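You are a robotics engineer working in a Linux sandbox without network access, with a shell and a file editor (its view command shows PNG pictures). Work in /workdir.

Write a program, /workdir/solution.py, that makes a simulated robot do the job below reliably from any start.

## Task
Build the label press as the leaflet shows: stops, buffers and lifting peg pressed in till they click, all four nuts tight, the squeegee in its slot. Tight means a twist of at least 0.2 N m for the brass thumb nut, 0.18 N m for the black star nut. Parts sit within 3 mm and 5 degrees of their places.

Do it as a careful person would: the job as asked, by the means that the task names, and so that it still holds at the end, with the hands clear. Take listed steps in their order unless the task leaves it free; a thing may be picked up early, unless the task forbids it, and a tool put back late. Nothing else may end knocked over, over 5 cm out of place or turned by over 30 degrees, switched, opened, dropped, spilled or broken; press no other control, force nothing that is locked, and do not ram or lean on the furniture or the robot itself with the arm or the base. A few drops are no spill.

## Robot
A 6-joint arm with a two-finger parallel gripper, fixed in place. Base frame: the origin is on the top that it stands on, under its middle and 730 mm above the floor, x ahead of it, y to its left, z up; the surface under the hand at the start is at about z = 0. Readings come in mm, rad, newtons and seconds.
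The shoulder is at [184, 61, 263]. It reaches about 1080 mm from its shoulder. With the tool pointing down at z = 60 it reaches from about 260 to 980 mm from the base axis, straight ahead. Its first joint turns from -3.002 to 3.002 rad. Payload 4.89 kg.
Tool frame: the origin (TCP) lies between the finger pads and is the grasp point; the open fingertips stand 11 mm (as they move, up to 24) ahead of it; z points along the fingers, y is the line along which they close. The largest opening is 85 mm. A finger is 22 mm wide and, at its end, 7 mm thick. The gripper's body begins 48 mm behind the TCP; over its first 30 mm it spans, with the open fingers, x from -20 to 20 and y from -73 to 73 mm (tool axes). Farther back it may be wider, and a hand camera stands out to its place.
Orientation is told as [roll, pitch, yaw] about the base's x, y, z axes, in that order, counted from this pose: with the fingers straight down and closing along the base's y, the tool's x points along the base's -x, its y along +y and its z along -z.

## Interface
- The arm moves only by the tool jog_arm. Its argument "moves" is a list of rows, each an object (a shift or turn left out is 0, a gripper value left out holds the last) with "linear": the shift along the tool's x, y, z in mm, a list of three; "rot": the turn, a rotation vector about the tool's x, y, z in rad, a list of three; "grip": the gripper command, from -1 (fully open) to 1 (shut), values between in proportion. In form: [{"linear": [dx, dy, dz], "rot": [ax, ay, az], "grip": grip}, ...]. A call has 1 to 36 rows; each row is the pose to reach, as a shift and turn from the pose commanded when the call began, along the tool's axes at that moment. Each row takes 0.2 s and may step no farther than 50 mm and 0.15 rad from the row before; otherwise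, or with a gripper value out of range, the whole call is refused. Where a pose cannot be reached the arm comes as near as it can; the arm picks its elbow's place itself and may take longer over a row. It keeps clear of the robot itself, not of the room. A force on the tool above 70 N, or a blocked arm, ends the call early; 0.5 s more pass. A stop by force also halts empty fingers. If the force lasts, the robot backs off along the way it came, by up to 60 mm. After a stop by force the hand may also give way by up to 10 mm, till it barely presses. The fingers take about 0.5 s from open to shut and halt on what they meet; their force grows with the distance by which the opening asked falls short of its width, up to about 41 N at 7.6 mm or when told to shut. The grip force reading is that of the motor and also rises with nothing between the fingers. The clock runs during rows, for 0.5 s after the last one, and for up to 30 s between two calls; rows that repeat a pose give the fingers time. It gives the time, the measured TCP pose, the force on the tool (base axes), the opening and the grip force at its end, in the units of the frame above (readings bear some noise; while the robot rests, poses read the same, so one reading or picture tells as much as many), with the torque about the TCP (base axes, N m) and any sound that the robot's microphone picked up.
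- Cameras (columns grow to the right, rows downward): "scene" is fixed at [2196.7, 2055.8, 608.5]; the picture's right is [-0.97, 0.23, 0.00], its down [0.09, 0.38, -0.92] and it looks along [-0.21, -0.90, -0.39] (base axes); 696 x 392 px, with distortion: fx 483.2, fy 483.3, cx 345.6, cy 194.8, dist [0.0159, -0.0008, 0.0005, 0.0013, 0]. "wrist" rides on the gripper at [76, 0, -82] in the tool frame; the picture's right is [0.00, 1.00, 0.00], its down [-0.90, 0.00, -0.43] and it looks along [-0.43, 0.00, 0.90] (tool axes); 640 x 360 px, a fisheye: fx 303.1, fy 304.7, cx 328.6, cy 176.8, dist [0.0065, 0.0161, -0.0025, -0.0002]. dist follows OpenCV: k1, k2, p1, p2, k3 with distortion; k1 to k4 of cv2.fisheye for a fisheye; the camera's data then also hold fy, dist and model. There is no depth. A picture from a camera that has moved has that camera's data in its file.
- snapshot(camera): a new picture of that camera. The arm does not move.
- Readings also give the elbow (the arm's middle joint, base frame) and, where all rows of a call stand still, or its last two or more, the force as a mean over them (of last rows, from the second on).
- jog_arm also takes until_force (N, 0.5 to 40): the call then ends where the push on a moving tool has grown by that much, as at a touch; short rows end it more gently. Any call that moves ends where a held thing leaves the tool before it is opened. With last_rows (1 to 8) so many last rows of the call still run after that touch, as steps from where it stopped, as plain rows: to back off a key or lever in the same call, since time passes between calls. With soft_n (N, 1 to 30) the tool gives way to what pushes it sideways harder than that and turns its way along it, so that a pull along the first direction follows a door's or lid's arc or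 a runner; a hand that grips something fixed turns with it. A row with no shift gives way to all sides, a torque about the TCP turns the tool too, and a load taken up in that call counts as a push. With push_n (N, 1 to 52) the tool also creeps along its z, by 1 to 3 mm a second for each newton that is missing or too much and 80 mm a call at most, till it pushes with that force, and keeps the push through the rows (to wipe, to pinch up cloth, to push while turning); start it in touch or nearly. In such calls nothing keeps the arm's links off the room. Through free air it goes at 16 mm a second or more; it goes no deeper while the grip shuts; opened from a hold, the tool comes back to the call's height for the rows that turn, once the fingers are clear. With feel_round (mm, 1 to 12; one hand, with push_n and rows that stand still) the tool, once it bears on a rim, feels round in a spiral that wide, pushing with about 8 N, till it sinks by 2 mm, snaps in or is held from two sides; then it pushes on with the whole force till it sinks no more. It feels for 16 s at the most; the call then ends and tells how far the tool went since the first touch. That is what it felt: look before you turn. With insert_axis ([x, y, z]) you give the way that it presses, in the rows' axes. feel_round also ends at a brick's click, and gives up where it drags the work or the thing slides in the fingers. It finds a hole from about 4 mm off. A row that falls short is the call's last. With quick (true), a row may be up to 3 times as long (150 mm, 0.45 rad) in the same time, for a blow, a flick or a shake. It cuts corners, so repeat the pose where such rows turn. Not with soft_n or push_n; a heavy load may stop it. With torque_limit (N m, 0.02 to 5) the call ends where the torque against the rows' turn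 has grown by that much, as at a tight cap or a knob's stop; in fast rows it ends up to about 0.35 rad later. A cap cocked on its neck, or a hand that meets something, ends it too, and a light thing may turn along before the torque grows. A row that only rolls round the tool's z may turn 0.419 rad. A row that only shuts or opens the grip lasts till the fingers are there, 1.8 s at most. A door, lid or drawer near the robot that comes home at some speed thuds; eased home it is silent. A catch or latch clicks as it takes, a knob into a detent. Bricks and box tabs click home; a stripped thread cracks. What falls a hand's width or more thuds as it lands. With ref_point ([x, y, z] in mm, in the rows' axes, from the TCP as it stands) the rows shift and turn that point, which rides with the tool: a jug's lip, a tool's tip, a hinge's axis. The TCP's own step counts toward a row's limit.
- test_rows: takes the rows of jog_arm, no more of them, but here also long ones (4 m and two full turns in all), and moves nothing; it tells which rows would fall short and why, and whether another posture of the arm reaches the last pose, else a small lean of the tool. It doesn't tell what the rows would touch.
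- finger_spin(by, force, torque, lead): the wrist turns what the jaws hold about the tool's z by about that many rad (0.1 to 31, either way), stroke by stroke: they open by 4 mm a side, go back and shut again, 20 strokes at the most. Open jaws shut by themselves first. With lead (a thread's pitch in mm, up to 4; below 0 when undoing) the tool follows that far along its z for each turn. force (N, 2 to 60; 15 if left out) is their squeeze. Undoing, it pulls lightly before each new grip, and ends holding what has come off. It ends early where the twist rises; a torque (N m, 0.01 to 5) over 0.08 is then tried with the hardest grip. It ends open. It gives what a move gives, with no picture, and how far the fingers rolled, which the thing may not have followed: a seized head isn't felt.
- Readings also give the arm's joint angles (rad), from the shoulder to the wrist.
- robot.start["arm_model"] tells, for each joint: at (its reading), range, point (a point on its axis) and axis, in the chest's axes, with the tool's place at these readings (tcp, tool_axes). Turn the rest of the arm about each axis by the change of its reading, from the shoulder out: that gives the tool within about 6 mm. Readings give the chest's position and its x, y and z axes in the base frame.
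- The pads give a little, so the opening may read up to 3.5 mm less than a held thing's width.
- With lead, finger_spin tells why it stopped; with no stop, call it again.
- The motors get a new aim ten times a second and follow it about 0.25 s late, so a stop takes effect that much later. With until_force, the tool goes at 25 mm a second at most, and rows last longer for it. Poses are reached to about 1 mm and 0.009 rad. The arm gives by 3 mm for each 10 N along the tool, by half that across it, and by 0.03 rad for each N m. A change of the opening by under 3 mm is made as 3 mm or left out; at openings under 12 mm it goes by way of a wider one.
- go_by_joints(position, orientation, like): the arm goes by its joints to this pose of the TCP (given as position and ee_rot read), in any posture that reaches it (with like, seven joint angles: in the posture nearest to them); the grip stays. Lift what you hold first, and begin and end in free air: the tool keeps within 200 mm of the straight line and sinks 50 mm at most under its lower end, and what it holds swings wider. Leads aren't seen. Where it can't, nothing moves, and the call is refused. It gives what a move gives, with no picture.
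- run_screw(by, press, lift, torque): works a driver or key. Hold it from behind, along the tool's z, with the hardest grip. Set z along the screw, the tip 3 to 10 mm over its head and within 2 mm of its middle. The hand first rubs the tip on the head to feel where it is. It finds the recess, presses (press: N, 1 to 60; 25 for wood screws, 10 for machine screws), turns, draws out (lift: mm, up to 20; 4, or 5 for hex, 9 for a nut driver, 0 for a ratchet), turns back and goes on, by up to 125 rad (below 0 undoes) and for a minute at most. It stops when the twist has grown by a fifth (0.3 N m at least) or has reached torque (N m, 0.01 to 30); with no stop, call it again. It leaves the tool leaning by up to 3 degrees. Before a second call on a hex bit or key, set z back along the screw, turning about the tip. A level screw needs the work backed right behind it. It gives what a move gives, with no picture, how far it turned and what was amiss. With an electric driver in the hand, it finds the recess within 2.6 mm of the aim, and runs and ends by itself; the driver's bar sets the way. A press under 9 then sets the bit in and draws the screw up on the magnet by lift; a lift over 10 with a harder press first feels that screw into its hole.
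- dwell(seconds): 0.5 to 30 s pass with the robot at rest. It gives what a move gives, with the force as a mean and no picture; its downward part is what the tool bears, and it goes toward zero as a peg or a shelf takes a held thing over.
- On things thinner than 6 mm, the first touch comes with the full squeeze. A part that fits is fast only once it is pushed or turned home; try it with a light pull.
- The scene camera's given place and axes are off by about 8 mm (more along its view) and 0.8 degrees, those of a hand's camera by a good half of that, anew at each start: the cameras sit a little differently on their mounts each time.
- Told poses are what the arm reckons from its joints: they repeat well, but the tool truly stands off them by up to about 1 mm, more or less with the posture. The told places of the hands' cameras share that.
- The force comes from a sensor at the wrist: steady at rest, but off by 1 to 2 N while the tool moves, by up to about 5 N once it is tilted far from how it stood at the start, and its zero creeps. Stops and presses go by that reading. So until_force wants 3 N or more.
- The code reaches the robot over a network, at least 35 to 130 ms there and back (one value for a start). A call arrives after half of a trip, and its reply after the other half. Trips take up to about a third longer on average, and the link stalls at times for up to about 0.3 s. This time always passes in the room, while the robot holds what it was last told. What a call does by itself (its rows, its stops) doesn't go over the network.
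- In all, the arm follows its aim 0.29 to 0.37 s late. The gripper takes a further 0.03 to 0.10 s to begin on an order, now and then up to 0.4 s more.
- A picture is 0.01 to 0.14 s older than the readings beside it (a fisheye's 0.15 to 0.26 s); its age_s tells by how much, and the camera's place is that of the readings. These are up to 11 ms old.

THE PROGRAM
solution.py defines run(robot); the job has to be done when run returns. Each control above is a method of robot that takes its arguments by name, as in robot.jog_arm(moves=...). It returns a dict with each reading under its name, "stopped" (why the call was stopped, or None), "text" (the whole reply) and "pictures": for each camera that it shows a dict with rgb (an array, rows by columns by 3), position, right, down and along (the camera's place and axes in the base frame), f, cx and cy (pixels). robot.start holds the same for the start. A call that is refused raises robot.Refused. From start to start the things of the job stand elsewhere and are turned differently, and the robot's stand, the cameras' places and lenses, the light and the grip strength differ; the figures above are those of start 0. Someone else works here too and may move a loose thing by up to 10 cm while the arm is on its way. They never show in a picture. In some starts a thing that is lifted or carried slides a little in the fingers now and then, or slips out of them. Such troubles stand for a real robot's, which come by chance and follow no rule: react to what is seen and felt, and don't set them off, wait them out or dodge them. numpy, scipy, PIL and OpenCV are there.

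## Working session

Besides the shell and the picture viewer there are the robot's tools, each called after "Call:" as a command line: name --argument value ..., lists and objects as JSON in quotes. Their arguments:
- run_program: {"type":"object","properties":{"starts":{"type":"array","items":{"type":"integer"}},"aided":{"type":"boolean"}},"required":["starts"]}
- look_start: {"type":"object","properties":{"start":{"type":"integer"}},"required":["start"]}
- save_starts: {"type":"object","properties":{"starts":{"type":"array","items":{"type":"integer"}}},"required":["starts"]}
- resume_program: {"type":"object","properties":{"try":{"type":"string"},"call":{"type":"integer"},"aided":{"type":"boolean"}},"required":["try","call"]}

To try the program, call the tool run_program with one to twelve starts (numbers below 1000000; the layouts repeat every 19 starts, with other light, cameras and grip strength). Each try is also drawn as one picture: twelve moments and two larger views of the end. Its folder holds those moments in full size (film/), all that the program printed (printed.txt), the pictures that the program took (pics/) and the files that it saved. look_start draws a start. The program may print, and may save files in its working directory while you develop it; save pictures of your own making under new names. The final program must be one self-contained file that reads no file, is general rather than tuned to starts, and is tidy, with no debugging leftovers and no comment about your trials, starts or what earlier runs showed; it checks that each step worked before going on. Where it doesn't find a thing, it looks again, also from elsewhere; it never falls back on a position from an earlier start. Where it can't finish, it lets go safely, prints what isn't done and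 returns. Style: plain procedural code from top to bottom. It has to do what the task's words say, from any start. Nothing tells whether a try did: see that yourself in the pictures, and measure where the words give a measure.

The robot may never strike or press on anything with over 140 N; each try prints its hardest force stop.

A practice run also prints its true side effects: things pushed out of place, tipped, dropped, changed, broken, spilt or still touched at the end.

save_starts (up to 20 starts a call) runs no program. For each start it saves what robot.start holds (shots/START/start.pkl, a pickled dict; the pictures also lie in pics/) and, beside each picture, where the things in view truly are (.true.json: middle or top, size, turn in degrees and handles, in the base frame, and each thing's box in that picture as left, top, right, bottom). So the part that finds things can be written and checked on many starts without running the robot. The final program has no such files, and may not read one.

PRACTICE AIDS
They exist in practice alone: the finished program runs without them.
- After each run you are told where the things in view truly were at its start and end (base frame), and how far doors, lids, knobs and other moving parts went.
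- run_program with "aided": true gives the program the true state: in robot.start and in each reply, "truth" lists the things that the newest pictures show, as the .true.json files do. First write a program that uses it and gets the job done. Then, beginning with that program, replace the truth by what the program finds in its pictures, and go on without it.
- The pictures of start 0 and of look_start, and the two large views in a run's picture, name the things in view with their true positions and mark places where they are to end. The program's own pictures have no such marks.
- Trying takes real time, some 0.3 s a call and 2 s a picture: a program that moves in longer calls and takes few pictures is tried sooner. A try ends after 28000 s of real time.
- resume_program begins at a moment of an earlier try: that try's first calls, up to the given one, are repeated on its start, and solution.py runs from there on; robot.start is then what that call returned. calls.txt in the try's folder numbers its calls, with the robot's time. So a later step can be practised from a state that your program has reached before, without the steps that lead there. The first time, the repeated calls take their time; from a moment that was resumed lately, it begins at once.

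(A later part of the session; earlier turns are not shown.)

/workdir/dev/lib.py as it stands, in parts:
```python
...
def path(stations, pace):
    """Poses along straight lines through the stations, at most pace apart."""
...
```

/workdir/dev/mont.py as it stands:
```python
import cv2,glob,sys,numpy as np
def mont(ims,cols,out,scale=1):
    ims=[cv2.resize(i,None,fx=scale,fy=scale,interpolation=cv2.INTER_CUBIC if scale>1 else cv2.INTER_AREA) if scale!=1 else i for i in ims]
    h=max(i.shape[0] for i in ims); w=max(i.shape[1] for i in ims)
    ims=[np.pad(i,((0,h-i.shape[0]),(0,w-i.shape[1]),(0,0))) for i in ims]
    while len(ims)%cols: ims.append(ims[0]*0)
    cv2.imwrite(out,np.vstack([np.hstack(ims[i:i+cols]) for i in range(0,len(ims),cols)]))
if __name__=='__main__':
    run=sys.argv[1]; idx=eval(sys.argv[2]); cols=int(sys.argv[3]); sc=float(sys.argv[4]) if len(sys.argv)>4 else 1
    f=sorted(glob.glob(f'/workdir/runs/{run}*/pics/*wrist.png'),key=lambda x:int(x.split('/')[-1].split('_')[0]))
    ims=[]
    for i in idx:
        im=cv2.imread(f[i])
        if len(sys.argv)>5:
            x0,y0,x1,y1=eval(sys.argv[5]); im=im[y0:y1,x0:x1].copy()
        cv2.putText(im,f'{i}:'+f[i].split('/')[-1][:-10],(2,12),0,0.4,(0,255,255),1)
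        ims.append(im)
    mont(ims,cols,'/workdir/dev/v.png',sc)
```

Call:
run_program --starts '[30,22]'

```text
start 30: the program ran to its end; ended at 1838 s after 1330 calls; force stops 10, the hardest at 130 N; side effects: none; picture: runs/023_start30/film.png
truly, at the start (base frame, mm): press base middle [442.0, -339.0, 26.0], turned 90.0 degrees; blue shim middle [417.0, -129.0, 20.0], turned 90.0 degrees; white bearing block middle [338.0, -83.0, 16.0], turned -139.0 degrees; keeper plate middle [417.0, -9.0, 21.0], turned 90.0 degrees; blue shim middle [417.0, -69.0, 20.0], turned 90.0 degrees; white bearing block middle [333.0, 61.0, 16.0], turned 0.0 degrees; keeper plate middle [417.0, 51.0, 21.0], turned 90.0 degrees; hinge bar middle [525.0, -646.0, 31.0], turned 86.0 degrees; label screen middle [359.0, -731.0, 18.0], turned -88.0 degrees; orange clamp strip middle [623.0, -624.0, 16.0], turned -80.0 degrees; small squeegee middle [335.0, -557.0, 38.0], turned 102.0 degrees; red lay stop middle [562.0, -149.0, 22.0], turned 90.0 degrees; red lay stop middle [562.0, -105.0, 22.0], turned 90.0 degrees; red lay stop middle [562.0, -61.0, 22.0], turned 90.0 degrees; black buffer middle [562.0, -17.0, 23.0], turned 90.0 degrees; black buffer middle [562.0, 27.0, 23.0], turned 90.0 degrees
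truly, at the end (base frame, mm): press base middle [442.0, -339.0, 26.0], turned 90.0 degrees; keeper plate middle [417.0, -9.0, 21.0], turned 90.0 degrees; white bearing block middle [347.0, -238.0, 26.0], turned -90.0 degrees; hinge bar middle [364.0, -339.0, 41.0], turned 90.0 degrees; label screen middle [359.0, -731.0, 18.0], turned -88.0 degrees; orange clamp strip middle [623.0, -624.0, 16.0], turned -80.0 degrees; small squeegee middle [335.0, -557.0, 38.0], turned 102.0 degrees; screen board middle [443.0, -641.0, 12.0], turned 86.0 degrees
truly, parts that move: white proof box left lid wing turns from 90 (shut) to 0 (open) degrees: 0 at the start, 0 to 0 on the way, 0 at the end; white proof box left side turns from 90 (shut) to 0 (open) degrees: 0 at the start, 0 to 0 on the way, 0 at the end
keeper: the keeper is not where it was put
keeper: the hand was stopped on its way
keeper: the hand was stopped on its way
keeper: the arm fell short
keeper: the hand was stopped on its way
keeper: the hand was stopped on its way
keeper: the hand was stopped on its way
keeper: the hand was stopped on its way
keeper: the keeper does not go in
keeper: the hand was stopped on its way
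keeper: the hand was stopped on its way
keeper: the arm fell short
keeper: the hand was stopped on its way
keeper: the hand was stopped on its way
Not done: keeper, keeper, thumb nut, thumb nut, screen, strip, star nut, star nut, lifting peg, squeegee

start 22: the program ran to its end; ended at 1570 s after 1018 calls; force stops 0; side effects: lp keeper0 on the floor; picture: runs/023_start22/film.png
truly, at the start (base frame, mm): press base middle [506.0, -432.0, 26.0], turned -176.0 degrees; blue shim middle [417.0, -229.0, 20.0], turned 90.0 degrees; white bearing block middle [343.0, -238.0, 16.0], turned -17.0 degrees; keeper plate middle [417.0, -109.0, 21.0], turned 90.0 degrees; blue shim middle [417.0, -169.0, 20.0], turned 90.0 degrees; white bearing block middle [322.0, -64.0, 16.0], turned 4.0 degrees; keeper plate middle [417.0, -49.0, 21.0], turned 90.0 degrees; hinge bar middle [524.0, -739.0, 31.0], turned 90.0 degrees; label screen middle [328.0, -864.0, 18.0], turned 36.0 degrees; orange clamp strip middle [594.0, -702.0, 19.0], turned 79.0 degrees; small squeegee middle [362.0, -634.0, 38.0], turned 90.0 degrees; red lay stop middle [562.0, -249.0, 22.0], turned 90.0 degrees; red lay stop middle [562.0, -205.0, 22.0], turned 90.0 degrees; red lay stop middle [327.0, -151.0, 16.0], turned -100.0 degrees; black buffer middle [562.0, -117.0, 23.0], turned 90.0 degrees; black buffer middle [562.0, -73.0, 23.0], turned 90.0 degrees
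truly, at the end (base frame, mm): press base middle [506.0, -432.0, 26.0], turned -176.0 degrees; white bearing block middle [614.0, -520.0, 26.0], turned 4.0 degrees; keeper plate middle [417.0, -48.0, 21.0], turned 91.0 degrees; hinge bar middle [512.0, -510.0, 41.0], turned -176.0 degrees; label screen middle [328.0, -864.0, 18.0], turned 36.0 degrees; small squeegee middle [362.0, -634.0, 38.0], turned 90.0 degrees; red lay stop middle [556.0, -398.0, 15.0], turned 22.0 degrees; black buffer middle [438.0, -333.0, 16.0], turned 52.0 degrees; black buffer middle [558.0, -324.0, 16.0], turned 120.0 degrees; brass thumb nut middle [519.0, -246.0, 17.0], turned -19.0 degrees; brass thumb nut middle [490.0, -181.0, 17.0], turned -62.0 degrees; black star nut middle [500.0, -109.0, 17.0], turned 90.0 degrees; black star nut middle [500.0, -49.0, 17.0], turned 90.0 degrees; yellow lifting peg middle [562.0, -29.0, 28.0], turned 90.0 degrees; fittings board middle [442.0, -139.0, 11.0], turned 90.0 degrees; press leaflet middle [145.0, -361.0, 133.0], turned 90.0 degrees
truly, parts that move: white proof box left side turns from 90 (shut) to 0 (open) degrees: 0 at the start, 0 to 0 on the way, 0 at the end; white proof box left front ear turns from 90 (shut) to 0 (open) degrees: -0 at the start, -0 to -0 on the way, -0 at the end; white proof box left lid wing turns from 90 (shut) to 0 (open) degrees: 0 at the start, 0 to 0 on the way, 0 at the end; white proof box lid turns from 90 (shut) to 0 (open) degrees: 0 at the start, 0 to 0 on the way, 0 at the end; white proof box lid flap turns from 90 (shut) to 0 (open) degrees: 0 at the start, 0 to 0 on the way, 0 at the end; white proof box back wall turns from 90 (shut) to 0 (open) degrees: -0 at the start, -0 to -0 on the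 way, -0 at the end
buffer: the buffer does not go in
block: the block is not where it was
keeper: the hand was stopped as it rose
keeper: the keeper has shifted in the fingers
keeper: the keeper has shifted in the fingers
keeper: the keeper has shifted in the fingers
keeper: the keeper has shifted in the fingers
keeper: the keeper has shifted in the fingers
keeper: the keeper has shifted in the fingers
keeper: the keeper has shifted in the fingers
keeper: the keeper has shifted in the fingers
keeper: the keeper has shifted in the fingers
keeper: the hand was stopped as it rose
keeper: the hand was stopped on its way
keeper: the base is not where it was
keeper: there is no free way
Not done: keeper, keeper, thumb nut, thumb nut, screen, strip, star nut, star nut, lifting peg, squeegee
```

```bash
cd /workdir; cut -c1-210 runs/023_start30/log.txt | sed -e 's/the force on the tool changed by as much as was asked[^[]*/FORCE /' | sed -n '24,150p'
```

```text
[ 115s c65 p32] screen [ 359.2 -730.2    9.5] yaw -178 tilt 0 score 0.63 sh 0.95
[ 115s c65 p32] strip [ 622.6 -624.1   16.3] yaw 13 tilt 24 score 0.81 sh 0.93
[ 115s c65 p32] hinge bar [ 507.5 -644.5   18.9] yaw -4 tilt 0 score 0.53 sh 0.74
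[ 115s c65 p32] squeegee [ 334.9 -556.4   45.7] yaw 12 tilt 1 score 0.42 sh 0.75
[ 115s c65 p32] STEP 0 ('stop', 'base', (-28, -25, 14.0))
[ 116s c65 p32]   plan stop [562.  -60.9  26.5] yaw -0 tilt 0 score 0.85 sh 0.94 ('goal', np.float64(2.613175469268713), np.float64(14.0), np.float64(-0.0))
[ 122s c69 p33]    measure stop [ 0.28 -0.07 -0.01] [-1.47  0.33 -0.  ] 0.78 0.93
[ 124s c71 p33]    pick short 0.48 [-0.5, 0.1, 0.5]
[ 126s c72 p33]    gap 13.7 14.0 [-0.4, 0.0, 0.8]
[ 133s c76 p34]    refit base [-0.16 -0.01  0.12] [ 0.33 -0.86 -0.51] 0.76
[ 133s c76 p34]    measure stop [0.22 0.45 0.01] [-0.87 -0.43  0.02] 0.45 0.64
[ 136s c78 p34]    stopped jog_arm stopped in row 5: FORCE [405.9, -363.1, 42.8] [0.3
[ 136s c78 p34]    fit_in 0 (0, 0) left 1.51 depth -0.0 [0.3, -0.4, 1.2] [0.06, -0.02, 0.02]
[ 139s c81 p35]    refit base [ 0.1   0.12 -0.14] [ 0.4   0.24 -0.79] 0.84
[ 139s c81 p35]    measure stop [0.12 0.14 0.69] [-0.72  1.28  0.  ] 0.92 0.95
[ 144s c86 p35]    stopped jog_arm stopped in row 5: FORCE [414.2, -364.0, 50.3] [-0.
[ 148s c89 p35]    pressed True [-1.0, 2.5, 21.8] 48.9
[ 149s c90 p35] STEP 1 ('stop', 'base', (-28, 25, 14.0))
[ 150s c90 p35]   plan stop [ 562.  -149.    26.5] yaw 0 tilt 0 score 0.79 sh 0.88 ('goal', np.float64(2.3839559410610054), np.float64(14.0), np.float64(-0.0))
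[ 155s c94 p36]    measure stop [ 0.39 -0.22 -0.01] [-0.73  1.32 -0.  ] 0.77 0.88
[ 157s c96 p36]    pick short -0.03 [-0.5, -0.2, 1.0]
[ 159s c97 p36]    gap 13.7 14.0 [-0.4, -0.2, 1.2]
[ 165s c101 p37]    refit base [-0.07  0.18  0.36] [-0.61  0.24  0.17] 0.7
[ 165s c101 p37]    measure stop [0.29 0.29 0.01] [-0.19  1.16  0.01] 0.37 0.67
[ 167s c103 p37]    stopped jog_arm stopped in row 5: FORCE [404.2, -314.7, 42.3] [0.
[ 167s c103 p37]    fit_in 0 (0, 0) left 1.29 depth -0.0 [0.3, 0.0, 0.8] [-0.03, -0.04, 0.01]
[ 170s c106 p38]    refit base [-0.06 -0.36 -0.13] [-0.52 -0.05 -0.26] 0.73
[ 170s c106 p38]    measure stop [0.1  0.05 0.64] [-0.53  1.72 -0.  ] 0.82 0.85
[ 175s c111 p38]    stopped jog_arm stopped in row 5: FORCE [414.4, -314.1, 50.1] [-0
[ 179s c114 p38]    pressed True [-3.7, 4.7, 23.1] 48.7
[ 181s c115 p38] STEP 2 ('stop', 'base', (30, -53, 14.0))
[ 182s c115 p38]   plan stop [ 562.2 -105.    26.5] yaw 0 tilt 0 score 0.78 sh 0.85 ('goal', np.float64(2.3099781323940856), np.float64(14.0), np.float64(-0.0))
[ 186s c119 p39]    measure stop [ 0.18  0.05 -0.01] [ 0.97  1.19 -0.  ] 0.71 0.83
[ 188s c121 p39]    pick short 0.39 [-0.5, 0.0, 1.5]
[ 190s c122 p39]    gap 13.7 14.0 [-0.6, -0.3, 1.2]
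[ 197s c126 p40]    refit base [ 0.41  0.04 -0.19] [-0.92  1.69  1.73] 0.89
[ 197s c126 p40]    measure stop [ 0.63  0.48 -0.01] [-0.94  0.43 -0.  ] 0.57 0.58
[ 200s c128 p40]    stopped jog_arm stopped in row 5: FORCE [471.9, -402.0, 42.5] [-0
[ 200s c128 p40]    fit_in 0 (0, 0) left 1.22 depth -0.0 [-0.3, -0.2, 1.1] [0.03, -0.04, 0.02]
[ 203s c131 p41]    refit base [ 0.05  0.07 -0.1 ] [ 0.89 -0.15  0.04] 0.93
[ 203s c131 p41]    measure stop [ 0.05 -0.17  1.03] [ 2.75  0.87 -0.  ] 0.91 0.94
[ 208s c136 p41]    stopped jog_arm stopped in row 5: FORCE [472.2, -391.8, 50.0] [-1
[ 213s c140 p41]    pressed True [-6.5, 7.9, 27.7] 48.6
[ 214s c141 p41] STEP 3 ('buffer', 'base', (104, -60, 14.0))
[ 217s c141 p41]   plan buffer [562.  -17.   27.4] yaw 0 tilt 0 score 0.85 sh 0.94 ('goal', np.float64(0.3604689181842827), np.float64(18.0), np.float64(-0.0))
[ 223s c146 p42]    measure buffer [ 0.65 -0.15 -0.01] [ 0.66  4.56 -0.  ] 0.73 0.79
[ 225s c148 p42]    pick short -0.3 [-0.6, 0.4, 0.9]
[ 227s c149 p42]    gap 16.8 18.0 [-0.6, 0.5, 1.1]
[ 235s c153 p43]    refit base [-0.08  0.35  0.15] [ 0.12 -1.14  1.05] 0.9
[ 235s c153 p43]    measure buffer [-0.13  0.67 -0.01] [-0.47 -0.55 -0.01] 0.36 0.45
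[ 238s c155 p43]    stopped jog_arm stopped in row 6: FORCE [546.4, -399.8, 41.5] [0.
[ 238s c155 p43]    fit_in 0 (0, 0) left 1.0 depth -0.0 [0.1, -0.3, 1.5] [0.06, 0.0, 0.04]
[ 241s c158 p44]    refit base [-0.01 -0.17 -0.02] [-0.16  0.36 -0.8 ] 0.93
[ 241s c158 p44]    measure buffer [ 0.03 -0.24  0.92] [ 2.63 -0.53 -0.01] 0.91 0.92
[ 245s c163 p44]    stopped jog_arm stopped in row 5: FORCE [546.1, -399.1, 52.0] [-0
[ 249s c166 p44]    pressed True [-5.8, 3.2, 19.6] 50.7
[ 251s c167 p44] STEP 4 ('buffer', 'base', (104, 60, 14.0))
[ 252s c167 p44]   plan buffer [562.3  27.1  27.4] yaw 0 tilt 0 score 0.83 sh 0.91 ('goal', np.float64(0.3891437022396756), np.float64(18.0), np.float64(-0.0))
[ 256s c171 p45]    measure buffer [ 0.14 -0.1  -0.01] [-1.36 -0.61 -0.  ] 0.7 0.77
[ 258s c173 p45]    pick short -0.09 [0.0, 0.0, 0.7]
[ 260s c174 p45]    gap 16.8 18.0 [0.0, 0.1, 1.2]
[ 266s c178 p46]    refit base [-0.17  0.01  0.18] [-0.7   0.27 -0.27] 0.87
[ 266s c178 p46]    measure buffer [0.63 0.08 0.  ] [-0.05  0.21 -0.  ] 0.33 0.38
[ 270s c180 p46]    stopped jog_arm stopped in row 5: FORCE [545.7, -278.7, 42.1] [-0
[ 270s c180 p46]    fit_in 0 (0, 0) left 1.3 depth -0.0 [-0.4, -0.3, 1.6] [0.05, -0.09, 0.03]
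[ 273s c183 p47]    refit base [ 0.05 -0.04 -0.35] [ 0.27 -0.04 -0.66] 0.89
[ 273s c183 p47]    measure buffer [ 0.3  -0.04  0.54] [ 0.85  2.69 -0.  ] 0.93 0.94
[ 277s c188 p47]    stopped jog_arm stopped in row 5: FORCE [546.8, -279.2, 51.9] [0.
[ 280s c190 p47]    pressed True [-1.7, -0.8, 13.1] 50.6
[ 281s c191 p47] STEP 5 ('shim', 'base', (-95, -101, 14.0))
[ 282s c191 p47]   plan shim [ 417.  -128.8   19.5] yaw -0 tilt 0 score 0.95 sh 0.96 ('goal', np.float64(2.060467104056574), np.float64(26.0), np.float64(1.5712865591049194))
[ 285s c195 p48]    measure shim [ 0.1  -0.22 -0.09] [-2.71  6.38 -5.22] 0.91 0.95
[ 287s c197 p48]    pick short -0.59 [-0.8, 0.3, 0.8]
[ 288s c198 p48]    gap 26.0 26.0 [-0.5, -0.6, 2.3]
[ 294s c202 p49]    refit base [ 0.02 -0.36  0.27] [ 1.25 -0.3   0.98] 0.85
[ 294s c202 p49]    measure shim [0.09 0.28 0.  ] [-0.89 -2.29  0.58] 0.84 0.84
[ 298s c204 p49]    fit_in 0 (0, 0) left 1.38 depth 1.57 [-1.1, -0.1, 3.2] [0.07, -0.15, 0.04]
[ 301s c207 p50]    refit base [0.13 0.07 0.08] [ 0.61 -0.31 -1.34] 0.75
[ 301s c207 p50]    measure shim [ 0.59 -0.04 -0.94] [-1.3   5.57 -3.64] 0.81 0.83
[ 301s c207 p50] STEP 6 ('shim', 'base', (-95, 101, 14.0))
[ 302s c207 p50]   plan shim [417.1 -68.8  19.5] yaw 0 tilt 0 score 0.87 sh 0.89 ('goal', np.float64(2.0088400134170357), np.float64(26.0), np.float64(1.5585216283798218))
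[ 305s c212 p51]    measure shim [ 0.14  0.11 -0.06] [ 0.79  1.46 -0.05] 0.89 0.9
[ 307s c214 p51]    pick short 0.07 [-0.6, -0.1, 0.9]
[ 308s c215 p51]    gap 26.0 26.0 [-0.3, -0.1, 0.7]
[ 313s c219 p52]    refit base [-0.45  0.11 -0.03] [-1.5   1.22  1.23] 0.85
[ 313s c219 p52]    measure shim [0.05 0.34 0.02] [-0.4  -0.22 -4.64] 0.82 0.83
[ 317s c221 p52]    fit_in 0 (0, 0) left 0.81 depth 1.56 [-0.6, 0.3, 1.0] [-0.03, -0.09, 0.03]
[ 320s c224 p53]    refit base [ 0.03 -0.11  0.08] [ 0.02 -0.33  1.19] 0.79
[ 320s c224 p53]    measure shim [ 0.36 -0.13 -1.13] [-0.14  3.52  3.21] 0.78 0.79
[ 320s c224 p53] STEP 7 ('block', 'base', (-95, -101, 19))
[ 320s c224 p53]   plan block [337.7 -82.8  16.4] yaw 130 tilt 0 score 0.74 sh 0.94 ('goal', np.float64(1.281700949748829), np.float64(26.0), np.float64(-0.0))
[ 324s c229 p54]    measure block [ 0.71 -0.29 -0.04] [ 1.05 -1.56 -1.25] 0.78 1.0
[ 325s c231 p54]    pick short -0.34 [-0.4, -0.1, 1.4]
[ 327s c232 p54]    gap 26.0 26.0 [0.1, -0.3, 0.8]
[ 333s c236 p55]    refit base [0.53 0.08 0.  ] [ 0.92  0.09 -1.36] 0.82
[ 333s c236 p55]    measure block [ 0.62  0.36 -0.04] [-1.14  2.62 -1.88] 0.62 0.96
[ 337s c238 p55]    fit_in 0 (0, 0) left -0.32 depth -0.0 [-1.0, -0.2, 1.1] [0.06, -0.16, 0.03]
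[ 339s c241 p56]    refit base [-0.16 -0.23  0.2 ] [ 0.64 -0.06 -1.31] 0.8
[ 339s c241 p56]    measure block [ 0.3  -0.33 -0.29] [2.63 8.1  2.12] 0.69 0.98
[ 339s c241 p56] STEP 8 ('block', 'base', (-95, 101, 19))
[ 339s c241 p56]   plan block [333.2  61.1  16.4] yaw 90 tilt 0 score 0.71 sh 0.95 ('goal', np.float64(2.196128776368079), np.float64(26.0), np.float64(-0.0))
[ 343s c246 p57]    measure block [-0.39 -0.34  0.05] [-2.64  1.69 -4.39] 0.83 1.0
[ 345s c248 p57]    pick short -0.68 [-0.3, -0.4, 0.3]
[ 346s c249 p57]    gap 26.0 26.0 [0.2, -0.6, 0.5]
[ 353s c253 p58]    refit base [ 0.22 -0.42 -0.33] [-1.5  -0.76 -4.89] 0.77
[ 353s c253 p58]    measure block [ 0.34  1.08 -0.11] [-2.49  4.68 -3.14] 0.63 0.98
[ 357s c255 p58]    stopped jog_arm stopped in row 8: FORCE [353.2, -237.6, 63.7] [-0
[ 357s c255 p58]    fit_in 0 (0, 0) left 18.39 depth -0.0 [-0.9, 0.0, 0.2] [-0.01, -0.05, 0.02]
[ 360s c257 p59]    refit base [-0.87  0.59  0.08] [ 0.13 -0.24  5.24] 0.82
[ 360s c257 p59]    measure block [-0.38  0.1   0.08] [-0.46  3.34 -1.47] 0.63 0.96
[ 365s c259 p59]    fit_in 1 (0, 0) left -0.11 depth -0.0 [-0.8, 0.0, 2.4] [0.03, -0.06, 0.04]
[ 368s c262 p60]    refit base [ 0.73 -0.69 -0.21] [ 0.32  0.11 -3.84] 0.74
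[ 368s c262 p60]    measure block [-0.93  0.17 -0.64] [-3.85 -1.12  2.15] 0.77 0.98
[ 368s c262 p60] STEP 9 ('hinge bar', 'base', (-95, 0, 18.7))
[ 368s c262 p60]   plan hinge bar [ 507.5 -644.5   18.9] yaw -4 tilt 0 score 0.53 sh 0.74 ('goal', np.float64(0.6055541072556526), np.float64(19.4), np.float64(-0.0))
[ 372s c266 p61]    measure hinge bar [ 0.2  -0.45 -0.09] [ 0.49 10.57 -0.47] 0.63 0.82
[ 374s c268 p61]    pick short -0.0 [-0.3, -0.1, 1.2]
[ 376s c269 p61]    gap 19.9 19.4 [-0.7, 0.4, 2.6]
[ 382s c273 p62]    refit base [ 0.04  0.65 -0.02] [1.35 1.16 4.82] 0.85
[ 382s c273 p62]    measure hinge bar [ 0.63 -0.22 -0.02] [-6.23 -1.88 -0.28] 0.55 0.76
[ 386s c275 p62]    fit_in 0 (0, 0) left 0.08 depth -0.0 [-1.5, -0.6, 1.0] [-0.27, -0.08, -0.05]
[ 389s c278 p63]    refit base [-0.2   0.06  0.04] [-0.85  0.31 -1.15] 0.8
[ 389s c278 p63]    measure hinge bar [-0.23 -0.4  -0.16] [ 8.15 14.7  -2.23] 0.49 0.74
[ 389s c278 p63] STEP 10 ('keeper', 'base', (-95, -101, 33.8))
[ 390s c278 p63]   plan keeper [417.2  51.2  21. ] yaw -0 tilt 0 score 0.80 sh 0.97 ('goal', np.float64(1.9973131705261689), np.float64(66.0), np.float64(-0.0))
[ 394s c283 p64]    measure keeper [ 0.22 -0.04 -0.1 ] [ 3.66 -4.55  3.28] 0.61 0.83
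[ 396s c285 p64]    pick short 0.07 [-0.3, 0.0, 1.0]
```

View /workdir/runs/023_start22/film.png

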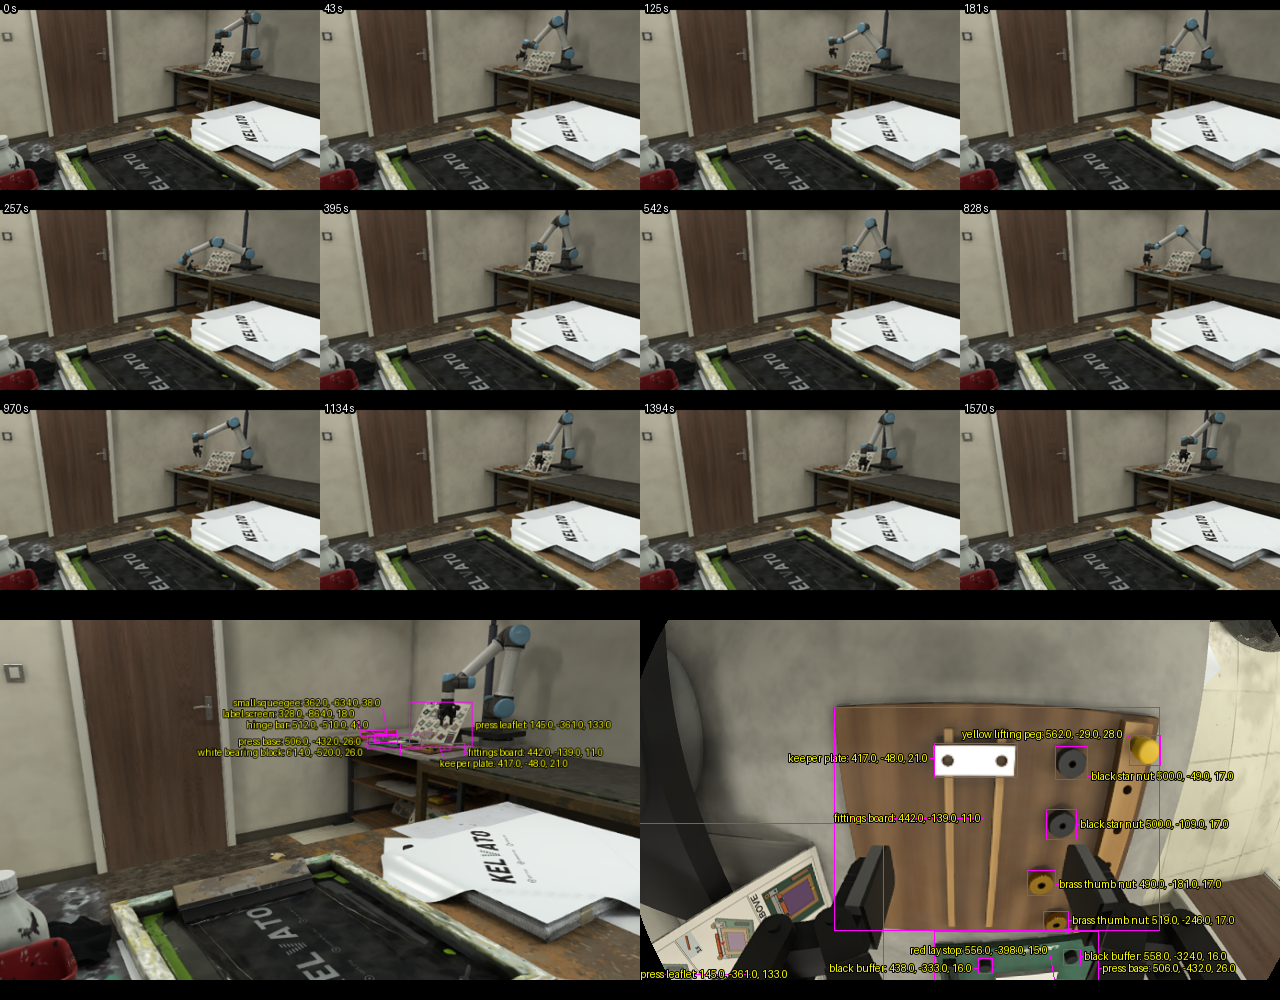

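```bash
cd /workdir; cat > dev/lg.sh <<'E'
# lg.sh RUN FROM_PATTERN N [grep -v pattern]
f=$(ls -d /workdir/runs/${1}*|head -1)
sed -E -e 's/stopped jog_arm stopped in row [0-9]+: the force on the tool changed by as much as was asked[^[]*/FORCE /' -e 's/np\.float64\((-?[0-9]+\.[0-9])[0-9e-]*\)/\1/g' -e 's/^\[ *[0-9]+s /[/' -e 's/ +/ /g' $f/log.txt | grep -v "${4:-FORCE }" | awk -v p="$2" '$0~p{f=1} f' | head -$3 | cut -c1-200
E
bash dev/lg.sh 023_start30 "STEP 10" 32; echo; bash dev/lg.sh 023_start22 "STEP 10" 24;  bash dev/lg.sh 023_start22 "STEP 2" 62
```

```text
[c278 p63] STEP 10 ('keeper', 'base', (-95, -101, 33.8))
[c278 p63] plan keeper [417.2 51.2 21. ] yaw -0 tilt 0 score 0.80 sh 0.97 ('goal', 1.9, 66.0, -0.0)
[c283 p64] measure keeper [ 0.22 -0.04 -0.1 ] [ 3.66 -4.55 3.28] 0.61 0.83
[c285 p64] pick short 0.07 [-0.3, 0.0, 1.0]
[c286 p64] gap 65.9 66.0 [-0.4, 0.5, 1.7]
[c290 p65] refit base [0.21 0.14 0.01] [-0.99 0.19 -0.2 ] 0.75
[c290 p65] measure keeper [ 1.06 -0.41 0.01] [-6.34 2.95 9.78] 0.41 0.77
[c292 p65] fit_in 0 (0, 0) left -0.83 depth -0.0 [0.0, -0.2, 1.9] [0.01, -0.07, 0.04]
[c295 p66] refit base [-0. -0.19 -0.11] [ 0.15 -0.92 -0.85] 0.77
[c295 p66] measure keeper [ 0.08 -0.1 -0.44] [ 1.84 -4.38 -1.26] 0.2 0.65
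[c295 p66] MISHAP the keeper is not where it was put
[c301 p68] refit base [-0.22 0.18 -0.1 ] [-0.74 -2.16 0.22] 0.82
[c305 p70] search keeper [ 347.02 -439.66] 80.47 []
[c313 p74] search keeper [ 347.02 -439.66] 185.47 []
[c321 p78] search keeper [ 330. -510.] 170.47 []
[c329 p82] search keeper [ 330. -290.] 170.47 []
[c337 p86] search keeper [ 530. -510.] 170.47 []
[c345 p90] search keeper [ 530. -290.] 170.47 []
[c353 p94] search keeper [ 330. -730.] 170.47 []
[c361 p98] search keeper [ 530. -730.] 170.47 []
[c369 p102] search keeper [330. -70.] 170.47 ['keeper [417.4 -9. 21. ] yaw -0 tilt 0 score 0.82 sh 0.97']
[c377 p106] search keeper [530. -70.] 170.47 ['keeper [417.3 -8.9 21. ] yaw -0 tilt 0 score 0.78 sh 0.96']
[c378 p106] stopped jog_arm stopped in row 23: the force on the tool passed its limit at 70 N (the readings are from after the stop); the commanded pose is now the measured one [298.6, -912.4, 187.7] 
[c378 p106] MISHAP the hand was stopped on its way
[c383 p108] refit base [-0.19 0.15 -0.03] [-0.34 -0.07 -0.08] 0.76
[c387 p110] search keeper [ 347.02 -439.66] 80.47 []
[c395 p114] search keeper [ 347.02 -439.66] 185.47 []
[c403 p118] search keeper [ 330. -510.] 170.47 []
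[c411 p122] search keeper [ 330. -290.] 170.47 []
[c419 p126] search keeper [ 530. -510.] 170.47 []
[c427 p130] search keeper [ 530. -290.] 170.47 []
[c435 p134] search keeper [ 330. -730.] 170.47 []

[c479 p83] STEP 10 ('keeper', 'base', (-95, -101, 33.8))
[c479 p83] plan keeper [ 416.1 -108.8 21. ] yaw -0 tilt 0 score 0.73 sh 0.91 ('goal', 2.0, 66.0, -0.0)
[c484 p84] measure keeper [ 0.47 0.25 -0.1 ] [7.1 4.77 3.45] 0.67 0.91
[c486 p84] pick short -0.14 [0.5, -0.8, -0.8]
[c487 p84] gap 65.9 66.0 [0.2, 0.1, -1.0]
[c488 p84] stopped jog_arm stopped in row 4: the held thing left the tool; the commanded pose is now the measured one [416.7, -108.9, 102.4] [0.0, 0.3, -1.5]
[c488 p84] MISHAP the hand was stopped as it rose
[c494 p86] refit base [-0.43 -0.04 -0.31] [-1.23 -0.39 -0.42] 0.8
[c498 p88] search keeper [ 416.55 -108.56] 80.47 ['keeper [ 428.2 -108.7 21. ] yaw 0 tilt 0 score 0.76 sh 0.94', 'keeper [416.1 -49. 21. ] yaw 0 tilt 0 score 0.72 sh 0.91']
[c498 p88] plan keeper [ 428.2 -108.7 21. ] yaw 0 tilt 0 score 0.76 sh 0.94 ('goal', 2.0, 66.0, -0.0)
[c502 p89] measure keeper [ 0.49 0.84 -0.13] [-8.68 1.97 2.72] 0.58 0.84
[c504 p89] pick short 0.2 [0.4, -0.4, -0.4]
[c505 p89] gap 65.9 66.0 [0.3, -0.3, -0.1]
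[c509 p90] refit base [0.08 0.14 0.11] [ 2.8 -0.83 1.3 ] 0.74
[c509 p90] measure keeper [-0.24 0.73 -0.04] [-0.8 7.13 -3.96] 0.0 0.8
[c509 p90] measure keeper [ 0.36 0.67 -0.79] [-0.95 3.55 -4.25] 0.0 0.83
[c509 p90] MISHAP the keeper has shifted in the fingers
[c520 p92] refit base [ 0.05 -0.3 -0.17] [-2.34 0.45 -1.51] 0.81
[c524 p94] search keeper [ 428.98 -107.47] 80.47 ['keeper [ 428.7 -108.4 21. ] yaw 0 tilt 0 score 0.78 sh 0.96', 'keeper [416.2 -48.8 21. ] yaw -0 tilt 0 score 0.70 sh 0.89']
[c524 p94] plan keeper [ 428.7 -108.4 21. ] yaw 0 tilt 0 score 0.78 sh 0.96 ('goal', 2.0, 66.0, -0.0)
[c528 p95] measure keeper [ 0.42 0.47 -0.09] [-9. 2.11 1.83] 0.62 0.87
[c530 p95] pick short 0.25 [-0.1, 0.2, -0.2]
[c531 p95] gap 65.9 66.0 [0.1, 0.2, 0.0]
[c535 p96] refit base [0.06 0.37 0.39] [ 1.99 -1.17 -0.01] 0.73
[c118 p38] STEP 2 ('stop', 'base', (30, -53, 14.0))
[c118 p38] plan stop [ 325.1 -154.9 16. ] yaw 86 tilt 90 score 0.72 sh 0.80 (array([ 444., -716., 16.]), 0.9, 19.7, -0.0)
[c123 p39] measure stop [-1.69 0.25 -0.01] [ 0.26 -0.05 0.87] 0.91 0.93
[c125 p39] pick short -0.24 [-0.2, 0.1, 0.2]
[c126 p39] gap 20.0 19.7 [-0.2, 0.0, 0.5]
[c133 p40] measure stop [-2.89 -0.17 0.02] [ -0.31 -0.02 -16.16] 0.77 0.8
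[c133 p40] plan stop [ 441. -710.7 16. ] yaw 1 tilt 90 score 0.72 sh 0.80 ('goal', 9.3, 14.0, 4.1)
[c138 p41] measure stop [ 0.26 1.53 -0.03] [ 0.51 0.01 15.19] 0.56 0.61
[c140 p41] pick short -0.24 [0.7, 1.7, 0.5]
[c141 p41] gap 13.6 14.0 [0.8, 1.8, 0.2]
[c145 p42] refit base [-0.03 0.05 0.47] [-2.16 -0.88 0.95] 0.86
[c145 p42] measure stop [ 0.03 0.76 -0.1 ] [-2.42 -0.03 -0.96] 0.37 0.67
[c147 p42] fit_in 0 (0, 0) left 3.47 depth 4.18 [-0.6, -0.3, 0.3] [-0.02, -0.06, 0.08]
[c150 p43] refit base [-0.04 0.19 -0.16] [ 0.4 0.43 -0.68] 0.89
[c150 p43] measure stop [-0.19 -0.16 1.39] [ 0.55 -1.65 0. ] 0.87 0.89
[c158 p43] pressed True [-3.7, 5.2, 20.4] 48.7
[c159 p43] STEP 3 ('buffer', 'base', (104, -60, 14.0))
[c159 p43] plan buffer [561.3 -72.8 27.3] yaw -0 tilt 0 score 0.70 sh 0.82 ('goal', 0.3, 18.0, -0.0)
[c163 p44] measure buffer [ 0.24 -0.18 -0.01] [-1.59 -0.66 -0. ] 0.54 0.66
[c165 p44] pick short 0.21 [-0.7, 0.7, 0.1]
[c166 p44] gap 16.8 18.0 [-0.7, 0.8, 0.6]
[c170 p45] refit base [-0.1 0.11 -0.09] [-0.03 2.24 0.47] 0.83
[c170 p45] measure buffer [ 0.06 -0.2 0. ] [-0.26 0.1 -0. ] 0.25 0.32
[c170 p45] measure buffer [ 0.97 -1.47 -1.27] [-185.93 -147.82 -0.19] 0.55 0.64
[c172 p45] fit_in 0 (0, 0) left 7.03 depth -0.0 [-0.7, -0.2, 0.5] [-0.03, -0.12, 0.01]
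[c174 p46] refit base [ 0.19 0.08 -0.18] [-0.2 -0.41 1.88] 0.86
[c174 p46] measure buffer [-0.14 0.31 0.07] [ 0.33 -0.48 0.35] 0.58 0.64
[c176 p46] fit_in 1 (0, 0) left 7.14 depth -0.0 [-0.2, -0.3, 1.3] [0.03, -0.1, 0.03]
[c179 p46] fit_in 2 [1. 0.] left 7.14 depth -0.0 [-0.9, -0.7, 1.1] [0.04, -0.15, 0.0]
[c182 p46] fit_in 3 [0.5 0.87] left 7.64 depth -0.0 [-0.8, -0.6, 1.0] [0.05, -0.11, 0.01]
[c185 p46] fit_in 4 [-0.5 0.87] left 7.34 depth -0.0 [-0.3, -0.3, 0.7] [0.03, -0.09, 0.03]
[c188 p46] fit_in 5 [-1. 0.] left 7.74 depth -0.0 [-0.1, 0.6, 0.5] [-0.04, -0.03, 0.03]
[c191 p46] fit_in 6 [-0.5 -0.87] left 7.54 depth -0.0 [-0.3, -0.5, 1.1] [0.06, -0.11, 0.02]
[c194 p46] fit_in 7 [ 0.5 -0.87] left 6.74 depth -0.0 [-1.2, -0.7, 0.7] [0.06, -0.15, 0.01]
[c197 p46] fit_in 8 [2. 0.] left 7.04 depth -0.0 [0.1, -1.3, 1.0] [0.09, -0.05, 0.02]
[c200 p46] fit_in 9 [1.62 1.18] left 7.54 depth -0.0 [-0.4, -0.5, 0.9] [0.04, -0.08, 0.03]
[c203 p46] fit_in 10 [0.62 1.9 ] left 7.64 depth -0.0 [-0.3, -0.5, 1.3] [0.04, -0.02, 0.03]
[c206 p46] fit_in 11 [-0.62 1.9 ] left 7.54 depth -0.0 [-0.2, -1.0, 1.1] [0.13, -0.05, 0.01]
[c209 p46] fit_in 12 [-1.62 1.18] left 7.54 depth -0.0 [-0.8, -0.4, 1.2] [0.06, -0.13, 0.0]
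[c212 p46] fit_in 13 [-2. 0.] left 7.74 depth -0.0 [-1.1, 0.2, 1.1] [0.01, -0.18, 0.0]
[c215 p46] fit_in 14 [-1.62 -1.18] left 7.54 depth -0.0 [-0.3, -0.4, 0.1] [0.1, -0.03, 0.01]
[c218 p46] fit_in 15 [-0.62 -1.9 ] left 7.34 depth -0.0 [-0.4, -0.2, 0.9] [0.01, -0.11, 0.02]
[c221 p46] fit_in 16 [ 0.62 -1.9 ] left 6.94 depth -0.0 [-0.9, -0.7, 0.8] [0.02, -0.16, 0.01]
[c224 p46] fit_in 17 [ 1.62 -1.18] left 6.54 depth -0.0 [-0.4, -0.9, 0.5] [0.02, -0.13, 0.01]
[c225 p46] MISHAP the buffer does not go in
[c236 p48] refit base [-0.62 0.3 -0.12] [ 0.72 -2.07 -2.23] 0.85
[c240 p50] search buffer [561.48 -72.96] 54.0 ['buffer [560.6 -72.6 27.4] yaw 0 tilt 0 score 0.72 sh 0.84']
[c240 p50] plan buffer [560.6 -72.6 27.4] yaw 0 tilt 0 score 0.72 sh 0.84 ('goal', 0.3, 18.0, -0.0)
[c244 p51] measure buffer [ 0.43 -0.04 -0.02] [-3.59 -1.01 -0. ] 0.59 0.74
[c246 p51] pick short 0.21 [0.5, 0.4, 0.2]
[c247 p51] gap 16.8 18.0 [0.3, 0.7, 0.4]
[c251 p52] refit base [ 0.72 -0.59 0.32] [-0.78 2.43 0.65] 0.91
[c251 p52] measure buffer [-0.07 0.24 -0. ] [-0.12 -0.04 0. ] 0.25 0.32
[c251 p52] measure buffer [ 0.97 -1.01 -1.7 ] [-133.3 -134.27 -1.63] 0.55 0.64
[c253 p52] fit_in 0 (0, 0) left 6.54 depth -0.0 [-0.7, -0.1, 0.6] [-0.06, -0.12, 0.01]
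[c255 p53] refit base [-0.31 0.14 0.03] [0.08 0.48 1.54] 0.92
[c255 p53] measure buffer [-0.01 -0.33 -0.04] [ 0.26 -0.21 0.16] 0.59 0.65
[c257 p53] fit_in 1 (0, 0) left 6.62 depth -0.0 [0.0, -0.6, 0.4] [0.02, -0.04, 0.01]
[c260 p53] fit_in 2 [1. 0.] left 6.42 depth -0.0 [0.3, -2.0, -0.3] [-0.04, -0.04, 0.02]
[c263 p53] fit_in 3 [0.5 0.87] left 6.92 depth -0.0 [-0.3, -0.4, 0.2] [0.03, -0.06, 0.01]
[c266 p53] fit_in 4 [-0.5 0.87] left 6.92 depth -0.0 [0.5, -0.1, 1.0] [-0.01, -0.04, 0.03]
[c269 p53] fit_in 5 [-1. 0.] left 6.92 depth -0.0 [-0.3, -0.2, 0.7] [-0.01, -0.12, 0.01]
```

```bash
cd /workdir; cat > dev/pics.py <<'E'
import cv2,glob,sys
sys.path.insert(0,'/workdir/dev')
from mont import mont
# pics.py "[(run,p),...]" cols scale [crop]
ims=[]
for run,p in eval(sys.argv[1]):
    f=sorted(glob.glob(f'/workdir/runs/{run}*/pics/*wrist.png'),key=lambda x:int(x.split('/')[-1].split('_')[0]))
    im=cv2.imread(f[p])
    if len(sys.argv)>4: x0,y0,x1,y1=eval(sys.argv[4]); im=im[y0:y1,x0:x1].copy()
    im=cv2.resize(im,None,fx=float(sys.argv[3]),fy=float(sys.argv[3]),interpolation=cv2.INTER_CUBIC)
    cv2.putText(im,f'{run} {p}',(2,12),0,0.4,(0,255,255),1); ims.append(im)
mont(ims,int(sys.argv[2]),'/workdir/dev/v.png')
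E
python3 dev/pics.py "[('023_start22',45),('023_start22',42),('023_start30',34),('023_start30',66),('023_start22',90),('023_start30',65)]" 3 2.2 "(200,90,460,330)"; ls runs/023_start22/pics | head -5; grep -n "passed its limit" runs/023_start30/log.txt | sed -E 's/the force on the tool.*measured one//' | head -12; bash dev/lg.sh 023_start22 "STEP 10" 400 | grep -B3 -A3 "left the tool" | tail -22
```

```text
000_scene.json
000_scene.png
000_wrist.json
000_wrist.png
004_wrist.json
169:[ 507s c378 p106]    stopped jog_arm stopped in row 23:  [298.6, -912.4, 187.7] [-0.7, 3.1, -0.9]
182:[ 598s c460 p146]    stopped jog_arm stopped in row 23:  [296.0, -912.1, 186.5] [0.8, 3.3, 0.6]
196:[ 691s c544 p186]    stopped jog_arm stopped in row 23:  [299.6, -917.8, 187.5] [1.0, 1.2, -0.4]
209:[ 781s c626 p226]    stopped jog_arm stopped in row 23:  [297.8, -912.1, 186.7] [-0.7, 5.1, -0.3]
222:[ 876s c708 p266]    stopped jog_arm stopped in row 23:  [298.0, -912.0, 189.1] [-0.2, 0.4, 0.8]
235:[ 977s c790 p306]    stopped jog_arm stopped in row 23:  [295.5, -915.0, 188.6] [0.4, 0.2, 0.3]
305:[1370s c1033 p393]    stopped jog_arm stopped in row 11:  [330.1, -911.5, 188.7] [0.7, 0.4, 1.1]
320:[1503s c1131 p441]    stopped jog_arm stopped in row 11:  [327.2, -911.1, 187.2] [-0.2, 6.3, 1.1]
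336:[1614s c1231 p489]    stopped jog_arm stopped in row 11:  [326.9, -910.9, 188.2] [1.1, 0.6, 1.0]
351:[1720s c1329 p537]    stopped jog_arm stopped in row 11:  [332.2, -911.7, 187.7] [-0.2, 4.8, -0.2]
[c486 p84] pick short -0.14 [0.5, -0.8, -0.8]
[c487 p84] gap 65.9 66.0 [0.2, 0.1, -1.0]
[c488 p84] stopped jog_arm stopped in row 4: the held thing left the tool; the commanded pose is now the measured one [416.7, -108.9, 102.4] [0.0, 0.3, -1.5]
[c488 p84] MISHAP the hand was stopped as it rose
[c494 p86] refit base [-0.43 -0.04 -0.31] [-1.23 -0.39 -0.42] 0.8
[c498 p88] search keeper [ 416.55 -108.56] 80.47 ['keeper [ 428.2 -108.7 21. ] yaw 0 tilt 0 score 0.76 sh 0.94', 'keeper [416.1 -49. 21. ] yaw 0 tilt 0 score 0.72 sh 0.91']
--
[c736 p143] measure keeper [ 0.8 0.7 -0.13] [6.23 0.28 7.73] 0.66 0.92
[c738 p143] pick short 0.2 [0.8, -0.7, -0.2]
[c739 p143] gap 65.9 66.0 [0.6, -0.6, -0.1]
[c740 p143] stopped jog_arm stopped in row 4: the held thing left the tool; the commanded pose is now the measured one [429.7, -108.8, 102.0] [0.2, -0.9, -0.7]
[c740 p143] MISHAP the hand was stopped as it rose
[c746 p145] refit base [ 3.66 0.05 -0.74] [-0.17 -0.97 -1.47] 0.25
[c746 p145] refit base [ 2.49 -0.55 -0.18] [-0.1 -0.05 -4.59] 0.18
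--
[c754 p148] measure keeper [ 0.45 0.09 -0.04] [-6.39 -0.79 4.63] 0.63 0.88
[c756 p148] pick short 0.11 [0.1, -0.1, -1.1]
[c757 p148] gap 65.9 66.0 [-0.3, 0.0, -0.9]
[c760 p148] stopped jog_arm stopped in row 1: the held thing left the tool; the commanded pose is now the measured one [640.2, -531.3, 95.1] [-0.4, -0.9, -0.5]
[c760 p148] MISHAP the hand was stopped on its way
[c766 p150] refit base [ 2.23 -1.83 -0.36] [ -0.15 -0.5 -10.7 ] 0.18
[c766 p150] refit base [ 0.66 -5.54 -0.12] [ 0.18 -0.01 -23.66] 0.15
```

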